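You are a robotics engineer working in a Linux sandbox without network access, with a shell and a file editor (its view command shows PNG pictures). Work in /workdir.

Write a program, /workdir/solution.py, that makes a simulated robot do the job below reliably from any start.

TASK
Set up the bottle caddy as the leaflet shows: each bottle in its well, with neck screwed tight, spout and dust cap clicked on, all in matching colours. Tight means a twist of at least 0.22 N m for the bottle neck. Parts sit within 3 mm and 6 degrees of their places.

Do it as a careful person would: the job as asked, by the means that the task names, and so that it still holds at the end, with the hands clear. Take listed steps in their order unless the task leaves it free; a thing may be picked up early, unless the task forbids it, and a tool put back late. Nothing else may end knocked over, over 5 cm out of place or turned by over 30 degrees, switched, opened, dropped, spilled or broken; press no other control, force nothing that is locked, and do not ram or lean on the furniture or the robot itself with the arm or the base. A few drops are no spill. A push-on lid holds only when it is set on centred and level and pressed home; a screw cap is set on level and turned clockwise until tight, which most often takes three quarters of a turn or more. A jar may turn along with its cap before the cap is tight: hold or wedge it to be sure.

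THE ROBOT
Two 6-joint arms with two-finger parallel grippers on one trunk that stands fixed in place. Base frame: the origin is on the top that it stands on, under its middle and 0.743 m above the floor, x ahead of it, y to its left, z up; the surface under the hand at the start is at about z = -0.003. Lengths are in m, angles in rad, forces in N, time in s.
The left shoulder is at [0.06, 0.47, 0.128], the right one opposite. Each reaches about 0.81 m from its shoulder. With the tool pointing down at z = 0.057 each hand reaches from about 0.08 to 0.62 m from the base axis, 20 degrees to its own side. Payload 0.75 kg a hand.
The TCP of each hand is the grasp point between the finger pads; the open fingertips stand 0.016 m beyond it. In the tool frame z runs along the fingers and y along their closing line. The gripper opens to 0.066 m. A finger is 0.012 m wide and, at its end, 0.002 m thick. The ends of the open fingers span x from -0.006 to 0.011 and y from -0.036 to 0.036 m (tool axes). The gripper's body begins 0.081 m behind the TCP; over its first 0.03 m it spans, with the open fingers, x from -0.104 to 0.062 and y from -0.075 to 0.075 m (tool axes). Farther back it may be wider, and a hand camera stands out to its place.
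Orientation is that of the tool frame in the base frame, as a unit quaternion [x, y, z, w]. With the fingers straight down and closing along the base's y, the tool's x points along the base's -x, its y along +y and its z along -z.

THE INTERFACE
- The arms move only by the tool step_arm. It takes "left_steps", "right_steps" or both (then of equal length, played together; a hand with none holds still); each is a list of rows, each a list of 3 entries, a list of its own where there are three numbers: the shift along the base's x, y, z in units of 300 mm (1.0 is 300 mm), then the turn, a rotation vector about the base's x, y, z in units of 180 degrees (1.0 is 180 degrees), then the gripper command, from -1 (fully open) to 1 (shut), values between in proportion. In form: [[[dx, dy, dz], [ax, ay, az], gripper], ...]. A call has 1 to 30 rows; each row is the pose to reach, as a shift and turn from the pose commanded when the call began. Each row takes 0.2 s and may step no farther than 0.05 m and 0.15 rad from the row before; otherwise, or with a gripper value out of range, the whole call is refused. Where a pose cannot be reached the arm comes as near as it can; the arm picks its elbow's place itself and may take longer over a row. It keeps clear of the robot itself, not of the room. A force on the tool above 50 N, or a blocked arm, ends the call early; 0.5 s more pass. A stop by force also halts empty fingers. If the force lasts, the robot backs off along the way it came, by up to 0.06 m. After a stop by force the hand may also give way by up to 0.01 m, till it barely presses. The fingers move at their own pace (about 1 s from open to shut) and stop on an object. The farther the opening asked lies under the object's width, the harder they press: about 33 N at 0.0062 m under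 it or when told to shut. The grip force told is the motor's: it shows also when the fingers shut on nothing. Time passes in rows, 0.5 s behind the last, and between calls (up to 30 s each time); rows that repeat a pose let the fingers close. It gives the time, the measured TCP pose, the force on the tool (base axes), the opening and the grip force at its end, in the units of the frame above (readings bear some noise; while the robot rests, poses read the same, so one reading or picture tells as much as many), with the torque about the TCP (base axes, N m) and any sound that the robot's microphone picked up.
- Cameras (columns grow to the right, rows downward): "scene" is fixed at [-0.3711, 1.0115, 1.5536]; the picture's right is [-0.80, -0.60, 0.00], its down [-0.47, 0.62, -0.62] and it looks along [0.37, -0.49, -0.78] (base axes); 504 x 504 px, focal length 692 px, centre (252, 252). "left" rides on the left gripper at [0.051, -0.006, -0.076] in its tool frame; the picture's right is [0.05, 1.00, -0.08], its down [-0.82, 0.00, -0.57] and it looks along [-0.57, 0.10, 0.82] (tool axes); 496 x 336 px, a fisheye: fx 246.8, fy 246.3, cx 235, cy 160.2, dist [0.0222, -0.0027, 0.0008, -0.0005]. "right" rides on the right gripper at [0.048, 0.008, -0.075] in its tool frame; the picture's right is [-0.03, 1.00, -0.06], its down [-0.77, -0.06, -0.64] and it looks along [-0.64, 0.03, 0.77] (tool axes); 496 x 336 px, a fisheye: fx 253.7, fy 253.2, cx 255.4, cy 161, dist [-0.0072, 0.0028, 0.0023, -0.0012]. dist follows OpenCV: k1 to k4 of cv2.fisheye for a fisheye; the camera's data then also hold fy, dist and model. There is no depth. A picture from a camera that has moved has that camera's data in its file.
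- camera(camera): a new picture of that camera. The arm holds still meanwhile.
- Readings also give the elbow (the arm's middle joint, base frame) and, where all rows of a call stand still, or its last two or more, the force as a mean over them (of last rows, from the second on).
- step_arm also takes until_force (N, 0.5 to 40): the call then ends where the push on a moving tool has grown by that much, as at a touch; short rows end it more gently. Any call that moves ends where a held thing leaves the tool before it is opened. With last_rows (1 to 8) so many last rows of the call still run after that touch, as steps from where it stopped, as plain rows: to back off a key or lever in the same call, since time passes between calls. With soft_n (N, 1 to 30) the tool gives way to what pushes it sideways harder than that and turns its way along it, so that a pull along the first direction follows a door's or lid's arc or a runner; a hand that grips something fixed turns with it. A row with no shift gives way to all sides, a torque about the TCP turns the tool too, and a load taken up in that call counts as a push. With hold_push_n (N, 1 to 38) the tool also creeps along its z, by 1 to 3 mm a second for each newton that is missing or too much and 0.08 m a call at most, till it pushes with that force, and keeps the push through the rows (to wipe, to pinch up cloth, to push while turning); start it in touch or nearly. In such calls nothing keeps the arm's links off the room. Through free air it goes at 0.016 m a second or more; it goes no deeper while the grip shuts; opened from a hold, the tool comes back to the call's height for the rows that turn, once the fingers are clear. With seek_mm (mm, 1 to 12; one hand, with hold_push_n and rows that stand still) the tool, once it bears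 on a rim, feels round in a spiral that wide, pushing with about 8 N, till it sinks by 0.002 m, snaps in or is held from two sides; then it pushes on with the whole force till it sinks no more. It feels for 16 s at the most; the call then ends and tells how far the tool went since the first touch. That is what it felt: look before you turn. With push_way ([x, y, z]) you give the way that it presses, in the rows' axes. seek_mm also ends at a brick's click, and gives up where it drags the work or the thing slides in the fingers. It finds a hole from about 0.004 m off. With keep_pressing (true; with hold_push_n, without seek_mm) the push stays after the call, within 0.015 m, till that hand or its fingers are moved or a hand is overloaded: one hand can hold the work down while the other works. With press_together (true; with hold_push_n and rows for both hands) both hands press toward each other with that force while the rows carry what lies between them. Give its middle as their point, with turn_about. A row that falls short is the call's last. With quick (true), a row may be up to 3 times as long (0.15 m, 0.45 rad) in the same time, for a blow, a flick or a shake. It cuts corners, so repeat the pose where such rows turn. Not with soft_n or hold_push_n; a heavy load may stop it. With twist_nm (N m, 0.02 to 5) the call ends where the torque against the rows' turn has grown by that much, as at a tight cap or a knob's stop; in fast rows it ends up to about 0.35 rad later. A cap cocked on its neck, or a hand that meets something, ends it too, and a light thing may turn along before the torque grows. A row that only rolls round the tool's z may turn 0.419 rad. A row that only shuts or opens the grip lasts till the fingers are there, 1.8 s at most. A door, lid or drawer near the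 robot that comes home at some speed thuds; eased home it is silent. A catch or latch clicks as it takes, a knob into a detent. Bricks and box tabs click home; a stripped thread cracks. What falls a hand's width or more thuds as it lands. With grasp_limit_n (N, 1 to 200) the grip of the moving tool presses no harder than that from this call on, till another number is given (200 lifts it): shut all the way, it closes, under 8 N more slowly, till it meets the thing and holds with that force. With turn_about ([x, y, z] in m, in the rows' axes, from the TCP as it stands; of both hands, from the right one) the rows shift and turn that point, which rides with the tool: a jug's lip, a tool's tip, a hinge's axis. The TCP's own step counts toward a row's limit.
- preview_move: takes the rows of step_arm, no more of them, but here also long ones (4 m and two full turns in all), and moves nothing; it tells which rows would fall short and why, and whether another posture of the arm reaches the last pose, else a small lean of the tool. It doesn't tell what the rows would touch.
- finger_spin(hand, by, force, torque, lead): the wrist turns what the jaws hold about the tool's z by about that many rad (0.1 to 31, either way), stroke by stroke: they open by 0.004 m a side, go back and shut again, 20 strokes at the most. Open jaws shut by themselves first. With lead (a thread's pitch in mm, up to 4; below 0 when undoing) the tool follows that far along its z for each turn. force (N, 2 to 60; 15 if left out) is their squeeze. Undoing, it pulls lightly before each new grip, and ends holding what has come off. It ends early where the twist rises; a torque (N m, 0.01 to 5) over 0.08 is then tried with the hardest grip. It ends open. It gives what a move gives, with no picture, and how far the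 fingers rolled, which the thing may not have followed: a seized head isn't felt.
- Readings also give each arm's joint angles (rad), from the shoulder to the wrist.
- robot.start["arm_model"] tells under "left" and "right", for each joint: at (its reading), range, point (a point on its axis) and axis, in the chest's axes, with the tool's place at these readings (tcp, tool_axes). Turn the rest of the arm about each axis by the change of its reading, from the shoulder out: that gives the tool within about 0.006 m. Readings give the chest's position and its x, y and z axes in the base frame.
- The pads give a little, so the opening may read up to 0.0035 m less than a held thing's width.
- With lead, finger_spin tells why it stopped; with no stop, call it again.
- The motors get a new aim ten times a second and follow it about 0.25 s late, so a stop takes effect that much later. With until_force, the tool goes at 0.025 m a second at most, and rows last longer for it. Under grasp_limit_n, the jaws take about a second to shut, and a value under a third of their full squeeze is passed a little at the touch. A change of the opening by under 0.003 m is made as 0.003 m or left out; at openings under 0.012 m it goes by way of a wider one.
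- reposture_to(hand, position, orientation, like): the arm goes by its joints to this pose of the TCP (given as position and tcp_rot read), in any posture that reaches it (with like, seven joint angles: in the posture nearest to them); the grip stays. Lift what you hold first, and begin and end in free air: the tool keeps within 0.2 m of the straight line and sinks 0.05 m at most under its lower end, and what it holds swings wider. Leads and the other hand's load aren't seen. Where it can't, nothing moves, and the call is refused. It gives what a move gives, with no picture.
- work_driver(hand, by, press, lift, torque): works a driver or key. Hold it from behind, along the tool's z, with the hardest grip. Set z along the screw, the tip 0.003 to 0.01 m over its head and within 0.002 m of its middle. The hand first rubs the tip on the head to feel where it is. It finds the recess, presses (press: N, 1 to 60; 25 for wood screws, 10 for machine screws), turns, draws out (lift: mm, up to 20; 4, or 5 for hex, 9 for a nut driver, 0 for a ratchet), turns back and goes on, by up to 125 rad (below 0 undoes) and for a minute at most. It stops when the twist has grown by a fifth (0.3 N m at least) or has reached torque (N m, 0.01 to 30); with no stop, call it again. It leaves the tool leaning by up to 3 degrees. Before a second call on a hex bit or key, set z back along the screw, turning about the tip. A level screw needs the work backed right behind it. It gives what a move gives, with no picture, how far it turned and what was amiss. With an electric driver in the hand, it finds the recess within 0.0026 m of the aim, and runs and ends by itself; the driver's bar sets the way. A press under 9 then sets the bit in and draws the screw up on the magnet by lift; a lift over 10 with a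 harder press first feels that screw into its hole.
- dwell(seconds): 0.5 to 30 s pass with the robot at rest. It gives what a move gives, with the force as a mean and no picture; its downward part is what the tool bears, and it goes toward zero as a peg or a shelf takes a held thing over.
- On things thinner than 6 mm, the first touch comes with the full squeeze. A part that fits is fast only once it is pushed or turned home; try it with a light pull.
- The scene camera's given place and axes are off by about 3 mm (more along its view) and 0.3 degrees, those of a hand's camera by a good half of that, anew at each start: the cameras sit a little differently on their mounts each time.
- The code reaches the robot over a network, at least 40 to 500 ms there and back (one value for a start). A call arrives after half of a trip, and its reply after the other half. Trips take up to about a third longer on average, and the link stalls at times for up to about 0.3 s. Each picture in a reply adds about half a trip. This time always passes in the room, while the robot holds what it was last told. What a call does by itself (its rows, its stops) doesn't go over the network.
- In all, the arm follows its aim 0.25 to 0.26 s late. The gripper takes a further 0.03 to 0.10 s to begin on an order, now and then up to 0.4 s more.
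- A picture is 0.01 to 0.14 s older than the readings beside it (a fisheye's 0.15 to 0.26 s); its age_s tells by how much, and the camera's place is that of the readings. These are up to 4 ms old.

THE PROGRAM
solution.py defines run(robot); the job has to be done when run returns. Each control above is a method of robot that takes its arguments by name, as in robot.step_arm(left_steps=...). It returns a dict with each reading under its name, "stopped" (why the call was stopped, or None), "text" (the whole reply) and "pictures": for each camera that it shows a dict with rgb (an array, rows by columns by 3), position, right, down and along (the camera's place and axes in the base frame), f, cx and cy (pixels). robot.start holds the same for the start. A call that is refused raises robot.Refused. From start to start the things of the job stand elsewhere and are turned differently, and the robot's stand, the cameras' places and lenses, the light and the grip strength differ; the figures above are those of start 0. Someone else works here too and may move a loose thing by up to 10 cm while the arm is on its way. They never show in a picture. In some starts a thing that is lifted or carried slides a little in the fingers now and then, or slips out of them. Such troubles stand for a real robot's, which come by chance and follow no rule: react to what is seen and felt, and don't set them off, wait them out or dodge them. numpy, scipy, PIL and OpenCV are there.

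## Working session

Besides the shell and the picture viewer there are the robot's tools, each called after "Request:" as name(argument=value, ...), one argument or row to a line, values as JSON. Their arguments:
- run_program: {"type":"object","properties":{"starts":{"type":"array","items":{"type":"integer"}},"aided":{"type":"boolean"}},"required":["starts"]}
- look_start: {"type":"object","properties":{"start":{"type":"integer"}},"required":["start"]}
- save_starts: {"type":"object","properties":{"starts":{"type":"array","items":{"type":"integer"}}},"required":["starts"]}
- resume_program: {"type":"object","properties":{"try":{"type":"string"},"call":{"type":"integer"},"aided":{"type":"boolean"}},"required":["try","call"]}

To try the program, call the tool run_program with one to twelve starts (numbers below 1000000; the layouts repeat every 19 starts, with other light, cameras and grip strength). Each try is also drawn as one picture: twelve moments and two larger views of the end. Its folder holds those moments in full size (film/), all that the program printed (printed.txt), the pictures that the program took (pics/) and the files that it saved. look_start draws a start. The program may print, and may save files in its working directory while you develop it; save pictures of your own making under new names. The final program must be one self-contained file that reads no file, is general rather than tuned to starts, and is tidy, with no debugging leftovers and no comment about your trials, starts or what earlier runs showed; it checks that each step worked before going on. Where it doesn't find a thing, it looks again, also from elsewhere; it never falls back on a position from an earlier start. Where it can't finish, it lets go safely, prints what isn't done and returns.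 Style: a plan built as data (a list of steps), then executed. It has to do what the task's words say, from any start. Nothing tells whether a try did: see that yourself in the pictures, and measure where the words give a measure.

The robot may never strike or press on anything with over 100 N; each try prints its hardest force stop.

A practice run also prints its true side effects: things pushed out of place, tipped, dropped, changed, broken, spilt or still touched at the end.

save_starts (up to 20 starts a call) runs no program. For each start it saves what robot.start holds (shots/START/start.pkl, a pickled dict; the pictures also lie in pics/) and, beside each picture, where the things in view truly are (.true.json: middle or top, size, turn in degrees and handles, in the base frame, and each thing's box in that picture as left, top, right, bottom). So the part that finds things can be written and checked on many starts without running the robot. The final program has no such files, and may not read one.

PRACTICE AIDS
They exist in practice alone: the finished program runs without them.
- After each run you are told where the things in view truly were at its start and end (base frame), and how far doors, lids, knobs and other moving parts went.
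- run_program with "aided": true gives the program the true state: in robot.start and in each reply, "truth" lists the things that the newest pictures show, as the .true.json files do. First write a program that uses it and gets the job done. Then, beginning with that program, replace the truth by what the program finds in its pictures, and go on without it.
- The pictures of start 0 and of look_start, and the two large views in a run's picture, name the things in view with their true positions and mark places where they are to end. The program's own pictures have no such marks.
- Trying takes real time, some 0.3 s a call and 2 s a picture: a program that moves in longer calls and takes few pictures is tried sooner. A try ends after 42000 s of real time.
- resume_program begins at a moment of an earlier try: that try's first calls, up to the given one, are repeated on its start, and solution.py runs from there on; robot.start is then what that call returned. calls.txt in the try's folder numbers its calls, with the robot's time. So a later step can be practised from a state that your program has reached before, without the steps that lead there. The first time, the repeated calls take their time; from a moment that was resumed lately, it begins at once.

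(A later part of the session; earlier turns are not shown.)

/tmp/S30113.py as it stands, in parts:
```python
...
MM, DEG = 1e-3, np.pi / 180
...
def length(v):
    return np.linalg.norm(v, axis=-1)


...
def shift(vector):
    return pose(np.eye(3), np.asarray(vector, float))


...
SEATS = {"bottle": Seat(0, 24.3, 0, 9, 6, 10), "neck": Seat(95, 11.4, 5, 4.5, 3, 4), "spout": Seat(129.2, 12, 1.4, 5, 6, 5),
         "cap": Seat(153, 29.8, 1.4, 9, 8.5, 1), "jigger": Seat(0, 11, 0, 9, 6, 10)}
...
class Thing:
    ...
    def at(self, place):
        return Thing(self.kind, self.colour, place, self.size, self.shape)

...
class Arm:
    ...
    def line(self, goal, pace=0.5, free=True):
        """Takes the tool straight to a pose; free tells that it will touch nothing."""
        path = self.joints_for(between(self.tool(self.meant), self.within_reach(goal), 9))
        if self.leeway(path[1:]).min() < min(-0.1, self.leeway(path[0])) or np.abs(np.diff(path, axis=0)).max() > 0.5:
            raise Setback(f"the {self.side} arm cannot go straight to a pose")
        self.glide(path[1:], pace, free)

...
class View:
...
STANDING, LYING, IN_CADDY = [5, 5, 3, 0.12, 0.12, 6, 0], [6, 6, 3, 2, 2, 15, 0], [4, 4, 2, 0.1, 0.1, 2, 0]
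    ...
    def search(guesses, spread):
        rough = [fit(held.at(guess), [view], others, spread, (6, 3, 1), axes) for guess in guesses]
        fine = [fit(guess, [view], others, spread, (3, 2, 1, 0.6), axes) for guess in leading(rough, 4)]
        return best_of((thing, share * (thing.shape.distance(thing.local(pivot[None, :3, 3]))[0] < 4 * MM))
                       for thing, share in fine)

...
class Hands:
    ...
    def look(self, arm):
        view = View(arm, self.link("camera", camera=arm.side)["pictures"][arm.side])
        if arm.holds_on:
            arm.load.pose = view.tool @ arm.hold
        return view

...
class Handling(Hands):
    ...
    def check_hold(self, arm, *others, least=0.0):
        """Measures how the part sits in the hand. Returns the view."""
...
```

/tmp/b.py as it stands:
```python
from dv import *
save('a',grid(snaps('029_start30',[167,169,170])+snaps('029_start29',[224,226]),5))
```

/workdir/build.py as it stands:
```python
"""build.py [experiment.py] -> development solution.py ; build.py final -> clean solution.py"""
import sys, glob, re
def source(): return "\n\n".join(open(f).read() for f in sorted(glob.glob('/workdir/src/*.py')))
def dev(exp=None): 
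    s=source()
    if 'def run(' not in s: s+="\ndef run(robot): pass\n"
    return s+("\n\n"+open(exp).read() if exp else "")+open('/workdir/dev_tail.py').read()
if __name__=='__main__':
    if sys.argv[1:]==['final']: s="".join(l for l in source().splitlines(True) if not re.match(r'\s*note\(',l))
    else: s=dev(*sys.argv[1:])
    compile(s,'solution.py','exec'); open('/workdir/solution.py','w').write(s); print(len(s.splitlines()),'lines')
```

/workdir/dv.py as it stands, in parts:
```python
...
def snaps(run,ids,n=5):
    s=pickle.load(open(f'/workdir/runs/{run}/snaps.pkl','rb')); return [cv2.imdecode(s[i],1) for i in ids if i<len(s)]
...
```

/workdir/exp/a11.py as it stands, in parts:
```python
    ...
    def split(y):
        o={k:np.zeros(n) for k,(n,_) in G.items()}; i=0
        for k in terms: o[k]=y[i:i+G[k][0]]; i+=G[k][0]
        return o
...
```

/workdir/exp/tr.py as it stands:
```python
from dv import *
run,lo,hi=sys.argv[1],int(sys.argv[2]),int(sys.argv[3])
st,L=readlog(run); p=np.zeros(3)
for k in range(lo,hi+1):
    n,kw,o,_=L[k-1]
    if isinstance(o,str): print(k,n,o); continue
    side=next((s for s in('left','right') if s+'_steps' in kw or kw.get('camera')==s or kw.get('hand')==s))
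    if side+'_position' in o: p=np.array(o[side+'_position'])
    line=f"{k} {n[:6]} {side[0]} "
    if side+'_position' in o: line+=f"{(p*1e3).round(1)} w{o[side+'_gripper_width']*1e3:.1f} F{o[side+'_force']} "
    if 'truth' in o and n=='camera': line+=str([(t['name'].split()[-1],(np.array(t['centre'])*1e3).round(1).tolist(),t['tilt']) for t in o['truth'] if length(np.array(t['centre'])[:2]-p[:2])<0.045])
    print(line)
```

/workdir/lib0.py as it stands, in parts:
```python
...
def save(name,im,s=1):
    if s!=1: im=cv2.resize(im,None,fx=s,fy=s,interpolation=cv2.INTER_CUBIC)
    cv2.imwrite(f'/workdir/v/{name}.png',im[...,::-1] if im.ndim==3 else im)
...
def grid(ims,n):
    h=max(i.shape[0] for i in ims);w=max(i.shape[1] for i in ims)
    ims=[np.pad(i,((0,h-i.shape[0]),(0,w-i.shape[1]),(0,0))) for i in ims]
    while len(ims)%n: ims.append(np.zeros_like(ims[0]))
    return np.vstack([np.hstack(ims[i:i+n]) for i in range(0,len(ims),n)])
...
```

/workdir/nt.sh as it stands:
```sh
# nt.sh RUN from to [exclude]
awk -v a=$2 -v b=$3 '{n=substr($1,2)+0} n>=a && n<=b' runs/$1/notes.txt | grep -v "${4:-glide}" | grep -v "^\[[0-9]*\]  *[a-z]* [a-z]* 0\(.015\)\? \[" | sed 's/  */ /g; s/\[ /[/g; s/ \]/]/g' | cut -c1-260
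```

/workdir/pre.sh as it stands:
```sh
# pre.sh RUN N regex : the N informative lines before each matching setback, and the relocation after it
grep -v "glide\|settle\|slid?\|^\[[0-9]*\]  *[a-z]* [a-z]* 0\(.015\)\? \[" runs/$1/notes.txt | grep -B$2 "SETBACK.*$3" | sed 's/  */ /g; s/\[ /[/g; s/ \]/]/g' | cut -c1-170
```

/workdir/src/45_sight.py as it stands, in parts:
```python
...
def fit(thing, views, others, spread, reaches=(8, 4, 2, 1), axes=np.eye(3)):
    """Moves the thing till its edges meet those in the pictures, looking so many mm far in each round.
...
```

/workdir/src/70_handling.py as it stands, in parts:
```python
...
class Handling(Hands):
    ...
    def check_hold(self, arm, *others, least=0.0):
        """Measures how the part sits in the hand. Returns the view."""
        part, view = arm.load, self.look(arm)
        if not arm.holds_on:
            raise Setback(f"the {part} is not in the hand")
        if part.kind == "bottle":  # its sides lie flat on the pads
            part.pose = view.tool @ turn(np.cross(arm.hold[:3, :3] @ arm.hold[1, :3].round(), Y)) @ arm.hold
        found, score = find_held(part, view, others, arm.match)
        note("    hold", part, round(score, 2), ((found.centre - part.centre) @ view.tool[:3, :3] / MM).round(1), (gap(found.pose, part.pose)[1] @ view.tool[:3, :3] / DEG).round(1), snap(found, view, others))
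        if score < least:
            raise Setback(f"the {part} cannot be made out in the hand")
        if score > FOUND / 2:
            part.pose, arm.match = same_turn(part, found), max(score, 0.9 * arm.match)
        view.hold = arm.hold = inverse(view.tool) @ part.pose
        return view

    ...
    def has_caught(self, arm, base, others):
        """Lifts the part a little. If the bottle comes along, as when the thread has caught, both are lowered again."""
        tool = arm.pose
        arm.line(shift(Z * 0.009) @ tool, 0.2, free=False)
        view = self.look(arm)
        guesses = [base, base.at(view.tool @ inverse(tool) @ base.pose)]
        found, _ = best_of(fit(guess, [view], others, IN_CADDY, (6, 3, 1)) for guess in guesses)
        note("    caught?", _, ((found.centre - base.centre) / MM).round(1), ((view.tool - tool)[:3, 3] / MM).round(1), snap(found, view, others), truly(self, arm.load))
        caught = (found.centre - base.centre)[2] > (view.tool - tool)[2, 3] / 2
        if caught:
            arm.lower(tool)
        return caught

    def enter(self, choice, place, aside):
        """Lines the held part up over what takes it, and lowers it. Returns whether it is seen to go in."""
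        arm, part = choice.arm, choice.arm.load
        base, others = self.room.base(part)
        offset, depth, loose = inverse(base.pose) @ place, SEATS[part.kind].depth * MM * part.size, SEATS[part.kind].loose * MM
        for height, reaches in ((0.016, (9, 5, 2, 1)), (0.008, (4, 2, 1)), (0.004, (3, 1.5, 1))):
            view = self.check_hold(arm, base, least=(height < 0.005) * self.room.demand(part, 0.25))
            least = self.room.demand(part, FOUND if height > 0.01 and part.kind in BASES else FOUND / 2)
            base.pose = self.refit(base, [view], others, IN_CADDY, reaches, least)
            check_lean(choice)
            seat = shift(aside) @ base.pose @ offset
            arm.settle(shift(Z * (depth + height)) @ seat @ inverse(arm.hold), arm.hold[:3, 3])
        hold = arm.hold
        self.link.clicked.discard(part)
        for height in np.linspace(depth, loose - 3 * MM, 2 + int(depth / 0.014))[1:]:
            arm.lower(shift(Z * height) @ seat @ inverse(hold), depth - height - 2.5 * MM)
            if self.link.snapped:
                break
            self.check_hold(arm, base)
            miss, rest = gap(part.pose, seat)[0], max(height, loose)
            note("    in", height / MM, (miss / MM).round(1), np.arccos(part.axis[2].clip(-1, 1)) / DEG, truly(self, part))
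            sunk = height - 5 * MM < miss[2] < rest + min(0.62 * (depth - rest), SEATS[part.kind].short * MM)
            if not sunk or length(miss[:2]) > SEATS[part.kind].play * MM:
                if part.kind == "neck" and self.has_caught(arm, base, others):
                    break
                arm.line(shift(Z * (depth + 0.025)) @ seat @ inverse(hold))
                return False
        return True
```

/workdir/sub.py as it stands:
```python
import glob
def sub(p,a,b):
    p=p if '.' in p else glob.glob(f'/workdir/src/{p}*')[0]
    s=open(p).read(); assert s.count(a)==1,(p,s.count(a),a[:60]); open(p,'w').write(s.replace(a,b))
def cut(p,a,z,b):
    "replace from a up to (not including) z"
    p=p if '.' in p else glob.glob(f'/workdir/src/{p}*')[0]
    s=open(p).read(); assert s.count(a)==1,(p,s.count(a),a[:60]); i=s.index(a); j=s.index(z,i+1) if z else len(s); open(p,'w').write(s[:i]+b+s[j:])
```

```bash
cd /workdir && sh nt.sh 044_start146 410 540 'glide|settle|slid|refit' | cut -c1-120 | head -64; echo; grep -E -B1 -A3 "caddy [0-9.]+ .* (0\.[0-9]+|1\.[0-9]+)$" runs/044_start14[25]/notes.txt | grep -v glide | sed 's/  */ /g;s/runs.044_start//;s/.notes.txt//' | cut -c1-130 | tail -22
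```

```text
[410] glide 39 [0.9 0.5 -2.1] [2.9 3.9 1.5 -1.1 -3.1 1.]
[411] refit green neck 1 0.64 [-0.2 -0.7 0.3] [0. -0. -0.] #90
[412] glide 2 [-0.6 -0.5 -2.5] [-2.2 3.6 3.1 0.8 -4.2 -6.7]
[415] settle 2 [0.8 -0.8 0.3]
[418] robot: step_arm ['stopped in row 12 (left hand): the torque grew by the amount asked; the commanded pose is now th
[419] stroke 3.844 3.927 0.04256 49 [1.2 -1. 0.3]
[423] glide 38 [0.3 0. -1.8] [0.5 3.1 1.6 0.1 -2.8 -0.7]
[424] refit green neck 1 0.6 [0.4 -0. -0.] [0. -0. -0.] #91
[425] glide 2 [-0.8 -0.2 -1.4] [-2.3 1.1 3. 1.3 -2.2 0.4]
[428] settle 2 [-0.1 -0.6 1.]
[430] robot: step_arm ['stopped in row 3 (left hand): the torque grew by the amount asked; the commanded pose is now the
[431] stroke 0.02066 3.927 0.05327 48.6 [2. 1. 0.6]
[432] glide 4 [0.2 0. 0.] [-0.6 -0.1 0.2 2.5 -0.9 -8.4]
[432] inch 0.06335 0.07128 48.6
[433] glide 4 [0.1 0.3 0.] [-0.6 -0.5 0.6 2.4 -0. -56.]
[433] inch 0.06573 0.4275 48.6
[436] released 0.6678 0.3851 [3.8 -4.3 1.7]
[437] glide 6 [-0.1 -0.2 -1.4] [-0.2 2.8 0.7 -0.7 -0.6 2.5]
[438] pushed? 1.739 1.779 [-2.3 0.3 0.]
[438] caddy 1.74 [-3.7 1.2 -0.] -3.845
[438] below 0.65 [-0.9 -0.2 -0.] #92
[438] seated 0.68 [-0.6 -0.2 -1.2] 1.397 #93 
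[438] STEP insert orange neck checkpoint 438
[438] choice orange neck [inf, 2.1] right -15
[439] glide 15 [0.1 -0.8 0.1] [-1.3 1.8 -2.2 -1.6 1.5 -2.2]
[440] glide 23 [1.9 0.9 -0.5] [-2.8 3.4 -3.9 7.2 -5.1 -6.8]
[442] glide 8 [0.3 0.1 -0.3] [-2.2 -2. 2.6 3.7 -6.6 -5.6]
[443] refit orange neck 1 0.69 [-0.3 0.3 1.2] [0. 0. -0.] #94
[444] glide 5 [0.9 0.4 -0.5] [-1.3 0.3 0.3 3.3 -6.3 -0.8]
[447] settle 2 [2. 0.8 0.5]
[448] refit orange neck 2 0.75 [0.3 0.1 0.6] [0. -0. -0.] #95
[449] glide 4 [-0.9 0. 1.2] [-1.3 -0.8 -3.6 5.1 11.1 -3.1]
[452] settle 2 [0.4 0.5 1.9]
[453] refit orange neck 2 0.75 [0.1 0. 0.2] [-0. -0. 0.] #96
[454] glide 2 [-0.1 -0.4 -0.9] [-1. 4.2 -1.9 -0.1 2.2 -0.5]
[454] lower 1.845 [-0.1 -0.4 1.] [-0.7 0.3 2.9]
[455] took orange neck 49 49.31 13.1 0.1915 [1.3 0.3 0.9]
[456] glide 6 [2. 0.1 -1.2] [-0.9 4. -1.6 -0.3 -8.6 -4.3]
[457] hold orange neck 0.71 [0.9 -0.1 -0.7] [0.1 -1. -0.] #97
[459] glide 40 [0.4 -1.1 2.8] [1.4 0.1 -10.4 -8.5 10.7 -1.7]
[460] pushed? 0.9424 1.177 [-1.7 0.1 -0.]
[460] caddy 0.94 [0. 0. 0.] -3.845
[461] glide 2 [0.4 -1. 2.8] [1.5 0.2 -10.7 -8.5 10.9 -1.6]
[462] hold orange neck 0.69 [0. 0. 0.] [-0. -0. 0.] #98
[462] refit orange bottle 1 0.84 [-1.4 0.8 1.5] [0. -0. -0.2] #99
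[463] glide 4 [-0.3 -0.7 -4.1] [1.4 7.3 -1.6 -4.6 5.9 -1.8]
[464] settle 1 [-0.2 -0.4 0.6]
[465] hold orange neck 0.69 [0.2 -0. -0.3] [0.2 -0.1 -0.1] #100
[465] refit orange bottle 1 0.79 [0.1 0.3 -1.6] [0. -0. -0.1] #101
[466] glide 3 [-1.1 1.6 -1.1] [2.4 -3.5 11.2 1.6 -14.1 -0.4]
[468] settle 2 [0.5 0.3 -1.3]
[469] hold orange neck 0.66 [0. 0. 0.] [0. -0. 0.] #102
[469] refit orange bottle 1 0.61 [0.1 1.2 -0.3] [0. -0. 0.2] #103
[470] glide 2 [0.6 -0.1 4.2] [-0.8 -6.4 -1.2 -0.4 -0.5 7.]
[473] settle 2 [-0.2 1. -1.4]
[474] glide 2 [-0.2 -1.3 1.9] [-0.5 -2.6 -2.4 -1.1 8.4 -0.8]
[474] lower 9.885 [-0.2 -1.3 11.8] [-3.3 -5.8 -3.3]
[475] drift [-0.2 -1.4 0.] [0. -0.7 8.]
[476] glide 2 [-0.1 0.6 -1.5] [1.2 -0.1 5.3 -1.7 -7.1 2.2]
[476] lower 5.885 [-0.1 0.6 4.4] [8.6 14.8 4.8]
[477] glide 2 [-0.1 0.6 2.1] [1.2 -3.8 0.9 -1.6 -3.4 3.7]
[477] lower 1.885 [-0.1 0.6 4.] [6.7 13.6 6.1]
[478] glide 2 [0. 1.1 6.1] [1.7 -9. -2. -2.3 -3.6 5.4]
[478] lower -2.082 [0. 1.1 4.1] [6.9 12.2 7.7]
```

```bash
cd /workdir && awk -F'[][]' '$2>=484 && $2<=540' runs/044_start146/notes.txt | grep -E "stroke|inch|caddy|STEP|choice|refit" | sed 's/  */ /g' | cut -c1-110; for r in 142 145; do echo == $r; grep -E "^\[[0-9]+\] +(caddy|pushed|SETBACK)" runs/044_start$r/notes.txt | sed 's/  */ /g' | awk '{l[NR]=$0; if ($2=="caddy" && NR>2 && $NF>-1) m[NR]=1} END{for(i=1;i<=NR;i++) if(m[i]||m[i+1]||m[i-1]||m[i-2]||m[i-3]) print l[i]}'; done
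```

```text
[484] caddy 1.21 [-1.5 2.3 0. ] -3.964
[484] STEP tighten orange neck checkpoint 484
[484] choice orange neck [3.9] left 0
[487] caddy 2.71 [ 0.4 -1.6 -0. ] -4.337
[489] refit orange neck 1 0.65 [-1.1 0. -1.4] [ 0. -0. -0.] #107
[494] refit orange neck 2 0.68 [-0.1 0.5 -1.7] [ 0. -0. -0.] #108
[498] refit orange neck 2 0.59 [-0.1 0.1 -0.2] [ 0. -0. -0.] #109
[503] stroke 3.922 3.927 0.07509 49 [ 2.1 0.4 -2.9]
[508] refit orange neck 1 0.55 [-0.9 1. 0.3] [ 0. -0. -0.] #110
[516] stroke 3.836 3.927 0.007811 48.3 [ 2.4 -1.1 0.3]
[521] refit orange neck 1 0.52 [ 0.7 -0.8 -0.2] [ 0. -0. -0.] #111
[528] stroke 0.03457 3.927 0.01601 49 [ 4.3 3. -1.3]
[529] inch 0.08227 0.04493 49
[530] inch 0.1009 0.2737 49
[531] inch 0.1019 0.4727 49
[536] caddy 2.24 [-2.8 2.8 -0. ] -9.153
[536] STEP insert red neck checkpoint 536
[536] choice red neck [4.7, 1.3] right -7
== 142
[643] SETBACK insert green neck the green neck is not where it should be 
[710] caddy [ 0.307 -0.0346 -0.0129] [ 0.3348 -0.0012 -8.4304] 1.037 0.4838
[735] pushed? 0.6119 1.227 [1.6 7.6 0. ]
[735] caddy 1.23 [0.2 2.8 0. ] -8.491
[760] caddy 2 [-0.7 -3. 0. ] -8.705
[1613] SETBACK insert yellow cap the yellow cap is not seen on its seat 
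[1682] caddy [ 0.307 -0.0347 -0.0129] [ 0.314 -0.0222 -8.5118] 1.038 0.4759
[1709] pushed? 1.609 1.599 [0. 0.1 0. ]
[1709] caddy 1.61 [ 1.3 -0.8 -0. ] -8.791
[1745] caddy 2.37 [-0.1 -0.7 -0. ] -8.93
== 145
[1289] SETBACK insert red cap the red cap does not come off its bottle 
[1358] caddy [ 0.2887 0.0057 -0.0037] [ 0.1537 -0.1382 -3.5228] 0.9352 0.5874
[1365] caddy 3.4 [ 0.2 -0. 0. ] -3.65
[1367] caddy 3.04 [-1. -0. -0.] -3.581
[1411] pushed? 1.179 1.43 [-9.9 0.3 -0.2]
```

```bash
cd /workdir && cat > /tmp/a.py <<'E'
import re,glob
rows=[]
for f in sorted(glob.glob('/workdir/runs/0[34][34568]_*/notes.txt')):
    run=f.split('/')[-2]; seq=None; yaw=None
    if run[:3] in('033','034'): continue
    for l in open(f):
        if 'STEP' in l:
            if seq: rows.append((run,at,seq,round((yaw or 0)-(y0 or 0),1),st))
            seq=[] if 'tighten' in l else None; at=l.split()[0]; y0=yaw; st=[]
        m=re.match(r'\[\d+\]     caddy [\d.]+ .* (\S+)$',l)
        if m: yaw=float(m[1])
        m=re.search(r'stroke (\S+) \S+ (\S+)',l)
        if m and seq is not None: seq=[(float(m[1]),float(m[2]))]; st.append(round(float(m[1]),1))
        m=re.search(r'inch (\S+) (\S+)',l)
        if m and seq is not None: seq.append((float(m[1]),float(m[2])))
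def creep(s):
    a=[x for x,t in s if t>0.2]; return a[-1]-a[0] if a else 0
print(len(rows),'final twist min',min(r[2][-1][1] for r in rows),'max',max(r[2][-1][1] for r in rows))
for r in sorted(rows,key=lambda r:-creep(r[2]))[:6]: print(r[0],r[1],round(creep(r[2]),3),r[3],[(round(a,2),round(t,2)) for a,t in r[2]][-7:])
print()
for r in sorted(rows,key=lambda r:-abs(r[3]))[:6]: print(r[0],r[1],r[3],r[4],[(round(a,2),round(t,2)) for a,t in r[2]][-5:])
E
python3 /tmp/a.py; ./py exp/tr.py 044_start146 499 533 | grep -v camera | cut -c1-90
```

```text
204 final twist min 0.3803 max 0.7176
036_start115 [669] 0.372 0.0 [(0.45, 0.03), (0.47, 0.26), (0.5, 0.32), (0.52, 0.33), (0.56, 0.3), (0.59, 0.32), (0.6, 0.44)]
036_start115 [346] 0.37 -0.9 [(0.48, 0.36), (0.52, 0.29), (0.56, 0.24), (0.59, 0.2), (0.65, 0.1), (0.68, 0.18), (0.71, 0.45)]
038_start126 [296] 0.332 0.5 [(0.21, 0.31), (0.24, 0.33), (0.3, 0.1), (0.35, 0.12), (0.39, 0.18), (0.43, 0.28), (0.45, 0.39)]
038_start120 [742] 0.309 -0.2 [(1.6, 0.29), (1.64, 0.21), (1.68, 0.1), (1.71, 0.27), (1.73, 0.32), (1.77, 0.3), (1.78, 0.45)]
038_start122 [358] 0.303 -0.2 [(0.72, 0.35), (0.75, 0.28), (0.78, 0.25), (0.81, 0.22), (0.86, 0.1), (0.9, 0.14), (0.93, 0.39)]
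044_start141 [517] 0.29 0.1 [(0.65, 0.34), (0.67, 0.35), (0.7, 0.37), (0.73, 0.38), (0.76, 0.37), (0.79, 0.34), (0.8, 0.54)]

044_start146 [484] -5.2 [3.9, 3.8, 0.0] [(0.03, 0.02), (0.08, 0.04), (0.1, 0.27), (0.1, 0.47)]
043_start129 [442] 2.4 [3.9, 3.9, 0.7] [(0.74, -0.05), (0.76, 0.21), (0.77, 0.44)]
036_start114 [427] -2.2 [3.9, 3.9, 3.0] [(3.01, -0.0), (3.05, 0.08), (3.05, 0.54)]
035_start102 [334] -2.0 [3.9, 3.9, 0.2] [(0.24, 0.0), (0.26, 0.22), (0.28, 0.36), (0.3, 0.36), (0.33, 0.43)]
044_start146 [392] -1.9 [3.9, 3.8, 0.0] [(0.02, 0.05), (0.06, 0.07), (0.07, 0.43)]
035_start100 [425] 1.6 [3.9, 3.9, 3.4] [(3.35, -0.05), (3.39, 0.11), (3.41, 0.37), (3.44, 0.37), (3.45, 0.51)]
499 step_a l [333.4  50.8 132.8] w65.7 F[4.3, -5.6, 2.5] 
500 step_a l [333.4  50.9 130.5] w65.7 F[0.9, -0.8, 0.2] 
501 step_a l [333.1  51.1 130.5] w49.0 F[0.1, -0.4, 0.1] 
502 step_a l [336.7  50.4 129.6] w49.0 F[-3.0, 6.7, 0.3] 
503 step_a l [335.   48.8 128.3] w49.0 F[2.7, -0.3, -0.7] 
504 repost l [334.9  48.7 128.3] w49.0 F[1.2, -3.0, 1.2] 
505 step_a l [334.8  48.6 128.4] w66.1 F[-0.1, -0.2, -0.5] 
506 step_a l [336.3  50.  125.6] w66.1 F[3.3, -6.5, 0.4] 
507 step_a l [336.4  50.5 126.1] w66.1 F[1.6, -4.5, -1.1] 
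509 step_a l [332.8  51.1 126.1] w66.1 F[7.3, -11.0, 0.9] 
510 step_a l [332.8  51.1 126.5] w66.1 F[5.8, -7.3, -2.2] 
511 step_a l [332.3  51.8 126.6] w66.1 F[2.6, -5.1, -3.6] 
512 step_a l [331.9  52.3 128. ] w66.1 F[0.5, 0.0, -3.7] 
513 step_a l [332.8  50.8 129.4] w48.3 F[2.4, -2.9, 0.7] 
514 step_a l [336.1  49.6 132.4] w48.3 F[-0.6, 1.8, 0.6] 
515 step_a l [334.6  48.2 129.3] w48.3 F[2.3, -4.2, 1.9] 
516 repost l [334.5  48.2 129.3] w48.3 F[1.3, -0.9, -0.4] 
517 repost l [334.4  48.1 129.3] w48.3 F[0.9, -1.5, 0.6] 
518 step_a l [334.4  48.  129.4] w66.1 F[0.1, -0.4, -0.4] 
519 step_a l [335.7  49.4 127.9] w66.1 F[2.5, -3.3, -1.0] 
520 step_a l [335.5  50.5 127.3] w66.1 F[0.6, -0.2, -3.6] 
522 step_a l [331.7  50.3 126.7] w66.1 F[-2.6, 5.4, -0.9] 
523 step_a l [331.7  50.3 126.7] w66.1 F[-3.8, 5.8, 0.1] 
524 step_a l [333.   48.9 126.8] w66.1 F[0.7, -1.0, 2.0] 
525 step_a l [333.4  50.1 124.6] w66.1 F[1.7, -3.4, 1.3] 
526 step_a l [334.6  50.9 124.7] w49.0 F[-3.5, 5.8, -0.2] 
527 step_a l [337.9  53.  125.1] w49.0 F[3.1, -2.0, 1.2] 
528 repost l [337.8  53.  125.1] w49.0 F[-0.3, -1.0, -0.1] 
529 step_a l [338.   53.2 125.1] w49.0 F[-1.3, 2.4, -0.2] 
530 step_a l [338.   53.1 125.1] w49.0 F[3.1, -5.9, 0.9] 
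531 step_a l [338.   53.1 125. ] w49.0 F[4.5, -9.0, 4.7] 
532 repost l [337.9  53.  125. ] w49.0 F[2.2, -2.4, -0.3] 
533 step_a l [337.7  52.8 125. ] w66.1 F[0.2, -0.1, -0.8] 
```

```bash
cd /workdir && sh pre.sh 044_start142 26 "green neck is not seen" | grep -v "eased\|pushed" ; echo; sh pre.sh 044_start142 9 "yellow cap is not seen"; echo;  sh pre.sh 044_start145 8 "red cap does not sit"; grep -h "relocate" runs/044_start14[25]/notes.txt | sed 's/  */ /g' | cut -c1-125 | tail -12
```

```text
[326] hold green neck 0.71 [0.2 -0. 0.2] [0.2 -1.7 -0.1] #66
[326] refit green bottle 1 0.42 [4.7 -1.6 -0.4] [0. 0. -1.1] #67
[331] hold green neck 0.71 [0. 0. 0.] [-0. -0. 0.] #68
[331] refit green bottle 1 0.52 [2. 2.5 -5.2] [0. 0. 0.] #69
[333] hold green neck 0.72 [0.1 0. -0.1] [-0.1 -0.3 0.] #70
[333] refit green bottle 1 0.64 [0.1 0.5 -1.] [0. 0. -0.3] #71
[338] drift [-1. 1. 0.] [-1.4 0.5 10.8]
[339] drift [-1.4 0.5 0.] [-1.3 -0.2 10.9]
[340] lower 9.686 [-1. 0.5 10.4] [3.4 8.9 5.4]
[341] lower 5.686 [-1. 0.7 10.7] [5.8 12.3 6.6]
[342] lower 1.686 [-0.5 0.8 10.4] [5.6 11.1 9.5]
[344] hold green neck 0.65 [0. 0. 0.] [0. -0. 0.] #72
[344] in 2 [2.4 -1.9 12.2] 0.5896 
[346] caught? 0.8132 [0.7 -2.6 4.6] [3.9 -3.1 7.6] #73 
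[347] lower 5 [4.2 -2.9 8.1] [4.2 7.7 0.2]
[348] lower 1 [4.5 -2.7 2.9] [6.9 13.7 2.5]
[349] lower -1.89 [4.8 -2.2 1.5] [8. 15.4 3.7]
[350] lower -3.89 [4.5 -2.4 1.5] [7. 15.7 4.6]
[351] lower -5.89 [4.3 -2. 1.8] [5.4 12.3 5.4]
[352] lower -7.89 [4.3 -1.7 1.7] [6.4 13.9 5.9]
[356] caddy 1.44 [2.2 -4.3 -0.] -8.526
[356] below 0.79 [1.3 3.6 -1.4] #74
[356] seated 0.28 [11.6 -2.5 2.3] 1.794 #75 
[356] SETBACK insert green neck the green neck is not seen on its seat 

[1607] lower -0.3264 [-0.4 -0.1 6.4] [-1.6 0.9 3.9]
[1608] lower -4.326 [-0.4 -0.1 -1.] [-0.5 1.8 4.]
[1609] hold yellow cap 0.39 [2.9 0.1 0.2] [0.1 -3. 0.1] #336
[1609] in -1.6 [0.3 1.6 4.6] 3.602 
[1610] robot: step_arm ['heard: thud']
[1611] released 0.09287 4.102 [0.3 2.7 -1.3]
[1613] caddy 2.9 [-0.2 0.2 -0.] -9.205
[1613] below 0.69 [1. 0.7 0.7] #337
[1613] seated 0.1 [1.1 -3.1 3.1] 0.5246 #338 
[1613] SETBACK insert yellow cap the yellow cap is not seen on its seat 

[1137] lower 5.981 [-1. 0.2 10.4] [0. -0.9 2.4]
[1138] lower 1.981 [-0. 0.1 10.2] [-0.4 -1.9 5.1]
[1139] hold red cap 0.65 [0. 0. 0.] [0. 0. 0.] #259
[1139] in -1.6 [0. 0.1 8.8] 0.7349 
[1141] released 0.7444 0.6364 [-2.1 9.8 -2.2]
[1143] caddy 1.87 [1.3 0.4 -0.] -3.773
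[1143] below 0.9 [-0.1 -0. 0.5] #260
[1143] seated 0.84 [0.4 0.1 6.6] 2.005 #261 
[1143] SETBACK insert red cap the red cap does not sit right 
[371] relocate green neck [0.38, 0.31, 0.75] [0.3385 0.1188 0.1345] [0.3532 0.1168 0.1306] [ 0.4875 -0.0682 0.8705] ['#76', '
[717] relocate green neck [0.82, 0.0] [0.4571 0.027 0.0094] [0.4587 0.0275 0.0065] [-0.0271 -0.0153 0.9995] ['#142', '#143', 
[1411] relocate red cap [0.95, 0.0] [ 0.0489 -0.1617 0.0104] [ 0.0478 -0.1587 0.0011] [-0.0072 0.0087 0.9999] ['#292', '#293'
[1469] relocate yellow cap [0.74, 0.0] [0.0511 0.16 0.0098] [0.0554 0.1601 0.0037] [ 0.0369 -0.0012 0.9993] ['#303', '#304', 
[1689] relocate yellow cap [0.82, 0.0] [-0.008 -0.1385 -0.0086] [-0.0071 -0.1384 -0.0079] [-0.9783 -0.2062 0.0216] ['#339', '
[211] relocate yellow bottle [0.84, 0.0] [0.5258 0.5039 0.0459] [0.526 0.5027 0.0456] [-0.0003 0.0004 1. ] ['#42', '#43', '#4
[278] relocate yellow bottle [0.74, 0.72] [ 0.2847 -0.0736 0.064 ] [ 0.2856 -0.073 0.0639] [ 0.0008 -0.0056 1. ] ['#59', '#60
[1164] relocate red cap [0.87, 0.87] [0.2899 0.0002 0.1818] [ 0.2887 -0.0009 0.1813] [-0.0782 -0.005 0.9969] ['#262', '#263',
[1365] relocate red cap [0.69, 0.7] [ 0.2892 -0.0014 0.1764] [ 0.2888 -0.0025 0.1731] [0.0595 0.0735 0.9955] ['#294', '#295',
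```

```bash
cd /workdir && cat > /tmp/a.py <<'E'
from dv import *
r='044_start142'
save('a',grid(snaps(r,[67,69,71,72,73,75,331,333,334,335,336,338]),6))
E
./py /tmp/a.py; awk -F'[][]' '$2>=1585 && $2<=1609' runs/044_start142/notes.txt | grep -vE "glide|settle" | sed 's/  */ /g' | cut -c1-120;  awk -F'[][]' '$2>=300 && $2<=326' runs/044_start142/notes.txt | grep -E "caddy|choice|pushed|below" | sed 's/  */ /g' | cut -c1-120
```

```text
[1585] slid? 0.4798 0 0.5177
[1585] hold yellow cap 0.48 [0. 0. 0.] [-0. -0. -0.] #330
[1585] refit yellow bottle 1 0.59 [-0.1 -0.3 0.2] [-0. 0. 0.3] #331
[1589] slid? 0.5206 0 0.4798
[1589] hold yellow cap 0.52 [-0.2 0.1 0.1] [ 0.1 -1.5 0.1] #332
[1589] refit yellow bottle 1 0.62 [ 0.1 -0. 0.1] [-0. 0. -0.2] #333
[1594] lower 10.72 [ 0.3 -0.5 11.2] [0.8 4.9 2.6]
[1595] lower 6.716 [ 0.8 -1. 8.8] [1. 2.7 2.7]
[1596] drift [ 1.2 -1.3 0. ] [ 0.9 -0.4 8.6]
[1597] lower 2.716 [ 0.1 -0.5 6.7] [0.2 0.7 3.6]
[1598] lower -1.284 [-0.4 0.5 2.6] [-0.3 0.8 2.7]
[1599] lower -3.9 [-0. -0.2 1.8] [-0.6 2. 4.6]
[1600] lower -5.9 [0.2 0.6 1.3] [-0.6 1.1 4.9]
[1601] lower -7.9 [-0.7 0.8 -4.1] [-0.6 2.9 3.7]
[1602] hold yellow cap 0.65 [-2.8 -0.6 -1.3] [-0.4 -1.1 -0.4] #334
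[1602] in 19.83 [-4.1 0.8 14.9] 0.2949 
[1603] lower -1.185 [-0.9 0.1 3.8] [0.9 0.9 3.7]
[1604] lower -5.005 [-0.6 0.4 2. ] [0.2 0.8 3.3]
[1605] lower -7.042 [-0.4 0.3 -1.1] [-0.8 0.4 3.9]
[1606] slid? 0.05554 0.6164 0.6536
[1606] hold yellow cap 0.62 [ 6.6 -0.1 -1.5] [-0. -0.8 -0. ] #335
[1606] in 9.116 [-0.7 1.7 12.7] 0.5081 
[1607] lower -0.3264 [-0.4 -0.1 6.4] [-1.6 0.9 3.9]
[1608] lower -4.326 [-0.4 -0.1 -1. ] [-0.5 1.8 4. ]
[1609] slid? 0.3884 0 0.6164
[1609] hold yellow cap 0.39 [2.9 0.1 0.2] [ 0.1 -3. 0.1] #336
[1609] in -1.6 [0.3 1.6 4.6] 3.602 
[307] pushed? 1.061 1.56 [ 2.5 -0.4 -0. ]
[307] caddy 1.06 [-0.8 1.8 0. ] -7.008
[307] below 0.44 [ 1.1 -1.3 3.2] #60
[307] choice green neck [inf, 5.3] right -30
[324] pushed? 0.1104 0.4069 [-11. -5.4 0. ]
[324] caddy 0.11 [0. 0. 0.] -7.008
```

View /workdir/v/a.png

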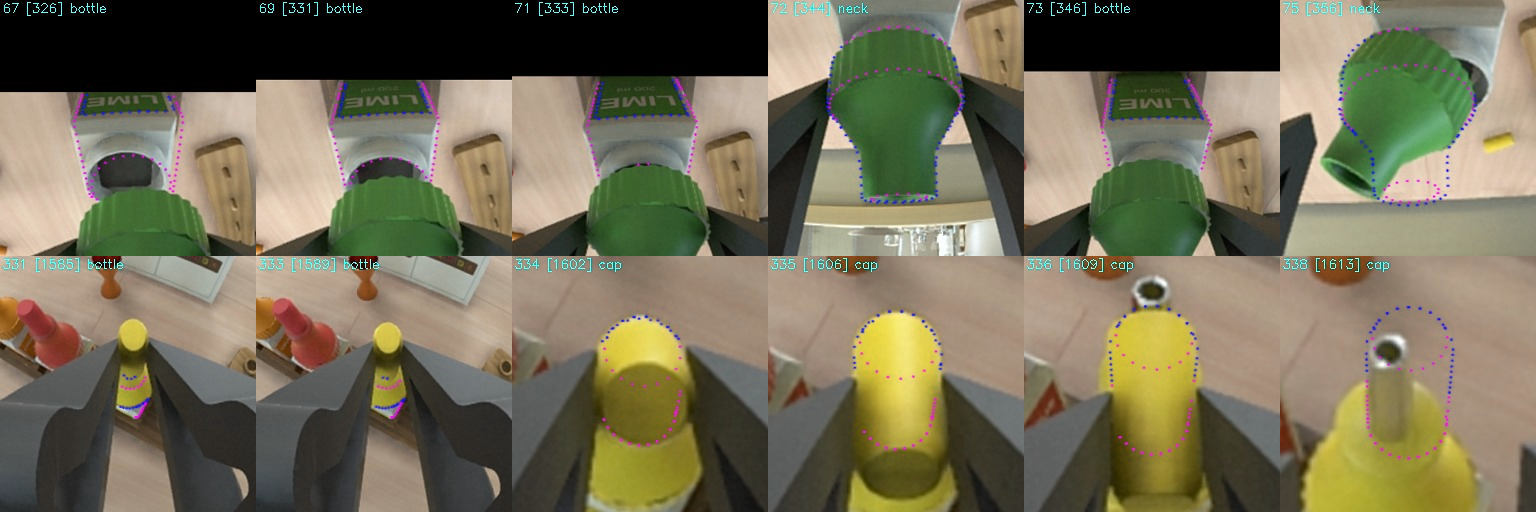

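```bash
cd /workdir && cat > /tmp/a.py <<'E'
import re,glob,numpy as np
rows=[]
for f in sorted(glob.glob('/workdir/runs/0[34][34568]_*/notes.txt')):
    run=f.split('/')[-2]
    if run[:3] in('033','034'): continue
    H=[]; last=None; res=''; cur=None
    for l in open(f):
        if 'STEP' in l or 'SETBACK' in l:
            if cur and H: rows.append((max(abs(h[1][0]) for h in H),run,cur,[(h[0],h[1][0],h[2]) for h in H],l.split(' the ')[-1].strip()[-22:] if 'SETBACK' in l else 'ok'))
            cur=l.split()[0]+l.split()[3] if re.search('STEP insert \w+ cap',l) else None; H=[]
        m=re.search(r'hold \w+ cap ([\d.]+) \[(.*?)\]',l)
        if m: last=(float(m[1]),[float(x) for x in m[2].split()])
        m=re.search(r'\]     in \S+ \[(.*?)\]',l)
        if m and cur: H.append((*last,round(float(np.hypot(*[float(x) for x in m[1].split()][:2])),1)))
print(len(rows))
for r in sorted(rows,reverse=True)[:12]: print(*r)
print([ (r[0],r[4]) for r in rows if r[4]!='ok'])
E
python3 -W ignore /tmp/a.py; grep -h "caught?" runs/0{36,38,43,44}_*/notes.txt | sed 's/  */ /g;s/\[ /[/g' | awk '{print $3,$6,$9}' | tr -d ']' | tr '\n' '|' | cut -c1-900; sed -n 128,165p src/55_parts.py
```

```text
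209
9.0 044_start142 [1339]red [(0.62, -2.0, 7.3), (0.64, 9.0, 5.5)] red cap does not go in
6.6 044_start142 [1555]yellow [(0.65, -2.8, 4.2), (0.62, 6.6, 1.8), (0.39, 2.9, 1.6)] s not seen on its seat
4.6 036_start111 [1118]red [(0.75, 4.6, 12.3)] red cap does not go in
4.4 043_start133 [1169]yellow [(0.61, 0.0, 0.5), (0.6, 0.0, 0.3), (0.74, 4.4, 0.7)] ok
3.8 044_start138 [1083]orange [(0.74, 0.0, 0.7), (0.66, 0.0, 0.6), (0.69, 3.8, 0.9)] ok
3.1 044_start138 [1001]green [(0.63, 0.0, 2.0), (0.56, 0.0, 1.0), (0.66, 3.1, 1.1)] ok
3.1 043_start129 [1435]yellow [(0.74, 0.0, 1.0), (0.63, 3.1, 0.2)] ok
2.8 044_start144 [1394]orange [(0.73, 0.0, 0.3), (0.76, 0.1, 1.2), (0.76, 2.8, 0.8)] ok
2.7 044_start141 [1131]green [(0.66, 0.0, 0.9), (0.64, 0.0, 0.3), (0.62, 2.7, 0.6)] ok
2.6 044_start138 [1157]red [(0.65, 0.0, 0.9), (0.68, 0.0, 1.3), (0.64, 2.6, 1.7)] ok
2.4 043_start129 [1222]orange [(0.68, 0.0, 1.1), (0.66, 2.4, 0.4)] ok
2.3 043_start128 [1060]green [(0.83, 0.5, 1.2), (0.7, 0.1, 1.2), (0.73, 2.3, 1.2)] ok
[(0.3, 'red cap does not go in'), (0.3, 'nge cap does not go in'), (4.6, 'red cap does not go in'), (0.2, 'low cap does not go in'), (0.0, 'low cap does not go in'), (9.0, 'red cap does not go in'), (6.6, 's not seen on its seat'), (0.0, 'cap does not sit right')]
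0.2119 0.4 12.9|0.4978 10.5 10.2|0.2795 10.8 11.|0.8442 -0.2 7.|0.746 -0.3 7.4|0.8436 0.4 3.7|0.8124 -0.6 2.5|0.646 0.1 8.3|0.7495 -0. 0.6|0.7921 9.3 7.1|0.3457 7. -0.6|0.8132 4.6 7.6|0.6768 7.6 7.6|
    note("    lettered end", bottle, round(vote, 2))
    return vote


def wrong_way_round(part, views, others, margin=0.0):
    """Whether a part that looks much alike end for end is taken for its reverse."""
    test = {"bottle": lettered_end, "cap": open_end}.get(part.kind)
    return test is not None and test(part, views, others) < -margin


def find_held(part, view, others, match):
    """The part between the pads, and its score. If that falls short of the last match, it may have slid down or even swung."""
    held, axes, pivot = part.at(part.pose), view.tool[:3, :3], view.tool @ shift(np.array([3, 0, 10]) * MM)
    if part.kind == "cap":
        held.shape = squashed(part.shape, np.clip(1 - view.width / (CARRYING["cap"].width * MM * part.size), 0, 0.4))

    def search(guesses, spread):
        rough = [fit(held.at(guess), [view], others, spread, (6, 3, 1), axes) for guess in guesses]
        fine = [fit(guess, [view], others, spread, (3, 2, 1, 0.6), axes) for guess in leading(rough, 4)]
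        return best_of((thing, share * (thing.shape.distance(thing.local(pivot[None, :3, 3]))[0] < 4 * MM))
                       for thing, share in fine)

    found, score = fit(held, [view], others, IN_HAND, (4, 2, 1, 0.6), axes)
    if score < min(match, fit(held, [view], others, FIXED, (0.6,))[1] + 0.1):  # too little to overrule a clearer picture
        found = held
    if score < max(0.85 * match, SURE):
        slid = search(shift(np.outer([0.08, 0.16, 0.24, 0.32, 0.4], -Z * part.reach)) @ part.pose, SLID)
        note("    slid?", score, slid[1], match)
        found, score = slid if slid[1] > max(score + 0.15, 0.8 * match) else (found, score)
    if score < 0.55 * match:
        swings = pivot @ turn(Y, np.arange(-4, 5) * 6 * MM / part.reach) @ inverse(pivot)
        slides = shift(np.mgrid[-2:3, :1, -1:4].reshape(3, -1).T @ axes.T * (2 * MM + 0.1 * part.reach))
        swung = search(np.concatenate([slides, *shift(np.outer([-0.2, 0, 0.2], Z * part.reach))[:, None] @ swings])
                       @ part.pose, SWUNG)
        note("    swung?", score, swung[1], match)
        found, score = swung if swung[1] > max(score + 0.2, 0.7 * match) else (found, score)
    return found, score
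```

```bash
cd /workdir && cat >> /tmp/a.py <<'E'
print('first',sorted((r[3][0][2] for r in rows if r[4]=='ok'),reverse=True)[:12])
print('max',sorted((max(h[2] for h in r[3]) for r in rows if r[4]=='ok'),reverse=True)[:12])
print('sum|x|',sorted(((round(sum(abs(h[1]) for h in r[3]),1),r[4]=='ok') for r in rows),reverse=True)[:8])
E
python3 -W ignore /tmp/a.py | tail -3
```

```text
first [3.2, 3.0, 2.6, 2.5, 2.4, 2.3, 2.3, 2.2, 2.2, 2.1, 2.1, 2.0]
max [6.1, 5.6, 5.4, 5.4, 5.4, 5.3, 5.2, 5.0, 4.8, 4.8, 4.8, 4.8]
sum|x| [(12.3, False), (11.0, False), (4.7, True), (4.6, False), (4.4, True), (3.8, True), (3.1, True), (3.1, True)]
```

```bash
cd /workdir && for k in bottle neck spout jigger; do sed "s/ cap/ $k/g" /tmp/a.py > /tmp/b.py; python3 -W ignore /tmp/b.py | tail -1; done; cat > /tmp/e.py <<'E'
from sub import *
sub('70','''        tool = arm.pose
        arm.line(shift(Z * 0.009) @ tool, 0.2, free=False)
''','''        tool, (base, _) = arm.pose, fit(base, [self.look(arm)], others, IN_CADDY, (6, 3, 1))
        arm.line(shift(Z * 0.009) @ tool, 0.2, free=False)
''')
sub('70','''        hold = arm.hold
        self.link.clicked.discard(part)''','''        hold, shoved = arm.hold, 0.0  # shoved is how far the part has been pushed to and fro across the fingers
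        self.link.clicked.discard(part)''')
sub('70','''            self.check_hold(arm, base)
            miss, rest =''','''            before = part.at(arm.hold)
            self.check_hold(arm, base)
            shoved += abs(part.at(arm.hold).centre - before.centre)[0]
            miss, rest =''')
sub('70','if not sunk or length(miss[:2]) > SEATS[part.kind].play * MM:','if not sunk or length(miss[:2]) > SEATS[part.kind].play * MM or shoved > 8 * MM:')
E
PYTHONPATH=. python3 /tmp/e.py; echo; sh pre.sh 044_start146 9 "jigger does not sit" | cut -c1-110; echo; sh pre.sh 044_start148 7 "spout does not sit"| cut -c1-110; echo; sh pre.sh 044_start145 7 "bottle does not sit"| cut -c1-110; echo;  awk -F'[][]' '$2>=1164 && $2<=1400' runs/044_start145/notes.txt | grep -E "STEP|choice|took|caught|SETB|seated|snap|  in |released" | sed 's/  */ /g' | cut -c1-110
```

```text
sum|x| [(3.1, True), (2.6, False), (1.6, True), (1.4, True), (1.4, True), (1.3, True), (1.3, True), (1.2, True)]
sum|x| [(7.0, False), (5.0, False), (2.9, False), (1.1, True), (1.1, True), (1.0, True), (0.9, True), (0.9, True)]
sum|x| [(0.8, True), (0.5, True), (0.5, True), (0.5, True), (0.5, True), (0.5, True), (0.4, True), (0.4, True)]
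sum|x| [(6.4, False), (1.6, False)]

[1429] lower -0.3291 [0.1 1.5 2.3] [0.1 0.5 7.9]
[1430] eased 0.4709 [0.2 1. 2.2] [-1.9 -1.5 2.6]
[1431] hold copper jigger 0.63 [-0. -0.1 0.4] [0.2 1.1 -0.1] #321
[1431] in -3 [-0.2 1.3 -1.3] 0.7404 
[1433] released 0.6034 0.2451 [-0.3 -1.1 0.1]
[1435] pushed? 1.187 1.195 [-0.1 -0.5 0.]
[1435] caddy 1.19 [-0.3 -1. 0.] -10.99
[1435] below 0.45 [0.2 -1.2 0.9] #322
[1435] seated 0.67 [1.4 4.5 -1.7] 0.952 #323 
[1435] SETBACK insert copper jigger the copper jigger does not sit right 

[793] eased 1.483 [0.7 -0.3 4.6] [1.2 3.5 2.6]
[794] hold red spout 0.37 [0. 0. 0.] [0. 0. 0.] #185
[794] in -1.6 [0.4 0.2 3.1] 0.3983 
[796] released 0.3944 0.2739 [-0.6 -0.5 1.]
[798] caddy 2.69 [0. 0. 0.] -3.422
[798] below 0.6 [2.2 1.6 -2.5] #186
[798] seated 0.49 [-6. -1.7 3.] 0.8321 #187 
[798] SETBACK insert red spout the red spout does not sit right 

[259] lower -5.418 [-0.1 -0.3 2.6] [-2.2 5.3 0.8]
[260] hold yellow bottle 0.75 [-0.1 0.1 0.1] [-0.2 -0. 0.2] #56
[260] in -3 [0.1 -0.5 -0.3] 0.3405 
[262] released 0.6886 -0.4313 [-3.1 6.6 -0.2]
[264] caddy 2.02 [-0.1 0.5 0.] -3.298
[264] below 0.57 [0. 0.2 1.2] #57
[264] seated 0.62 [3.5 -1.9 24.] 0.8211 #58 
[264] SETBACK insert yellow bottle the yellow bottle does not sit right 

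[1164] seated 0.87 [-1.3 -0.5 8.6] 4.663 #266 
[1164] STEP insert yellow cap checkpoint 1164
[1164] choice yellow cap [34.7, 19.0, 12.3, 9.3] right -90
[1176] took yellow cap 12.2 14.31 2.8 0 [-2.2 -5. 0.3]
[1178] choice yellow cap [17.0, 7.4, 24.7, 36.1] right -88
[1192] released 0.7532 -1.611 [2.5 0.4 1. ]
[1194] choice yellow cap [inf, 1.8] right 52
[1205] took yellow cap 11.9 14.31 3.2 1.831 [-0.3 -0.7 0.3]
[1229] in 13.13 [ 0.2 1.2 14.1] 0.5674 
[1232] in -1.6 [ 1. 2. 10.4] 0.9953 
[1234] released 0.7143 2.295 [0.2 6.3 1.2]
[1236] seated 0.77 [ 0.6 -0.1 -0.5] 0.6252 #286 
[1236] STEP click yellow cap checkpoint 1236
[1236] choice yellow cap [5.7, 0.5] right 0
[1263] robot: step_arm ['heard: snap']
[1266] released 0.5789 -0.282 [-1.6 -3.7 -2.7]
[1267] STEP insert red cap checkpoint 1267
[1267] choice red cap [1.8, 1.0] right 45
[1280] took red cap 14.6 14.31 1.8 0 [-0.7 -4.6 0. ]
[1282] caught? 0.6768 [-0.6 -1.6 7.6] [-0.2 0.7 7.6] #293 
[1288] released 0.5102 0.1092 [-1.1 -3.5 -0.7]
[1289] SETBACK insert red cap the red cap does not come off its bottle 
[1365] seated 0.72 [ 0.5 -0.9 1.6] 0.74 #298 
[1365] STEP insert red cap checkpoint 1365
[1365] STEP click red cap checkpoint 1365
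[1365] choice red cap [1.8, 1.7] right -7
[1390] robot: step_arm ['heard: snap']
[1393] released 0.4805 12.81 [1.3 1.5 2. ]
[1395] released 0.7255 -3.975 [ -5.6 -12.6 -5. ]
[1396] STEP insert copper jigger checkpoint 1396
[1396] choice copper jigger [40.3, 1.9] right -22
```

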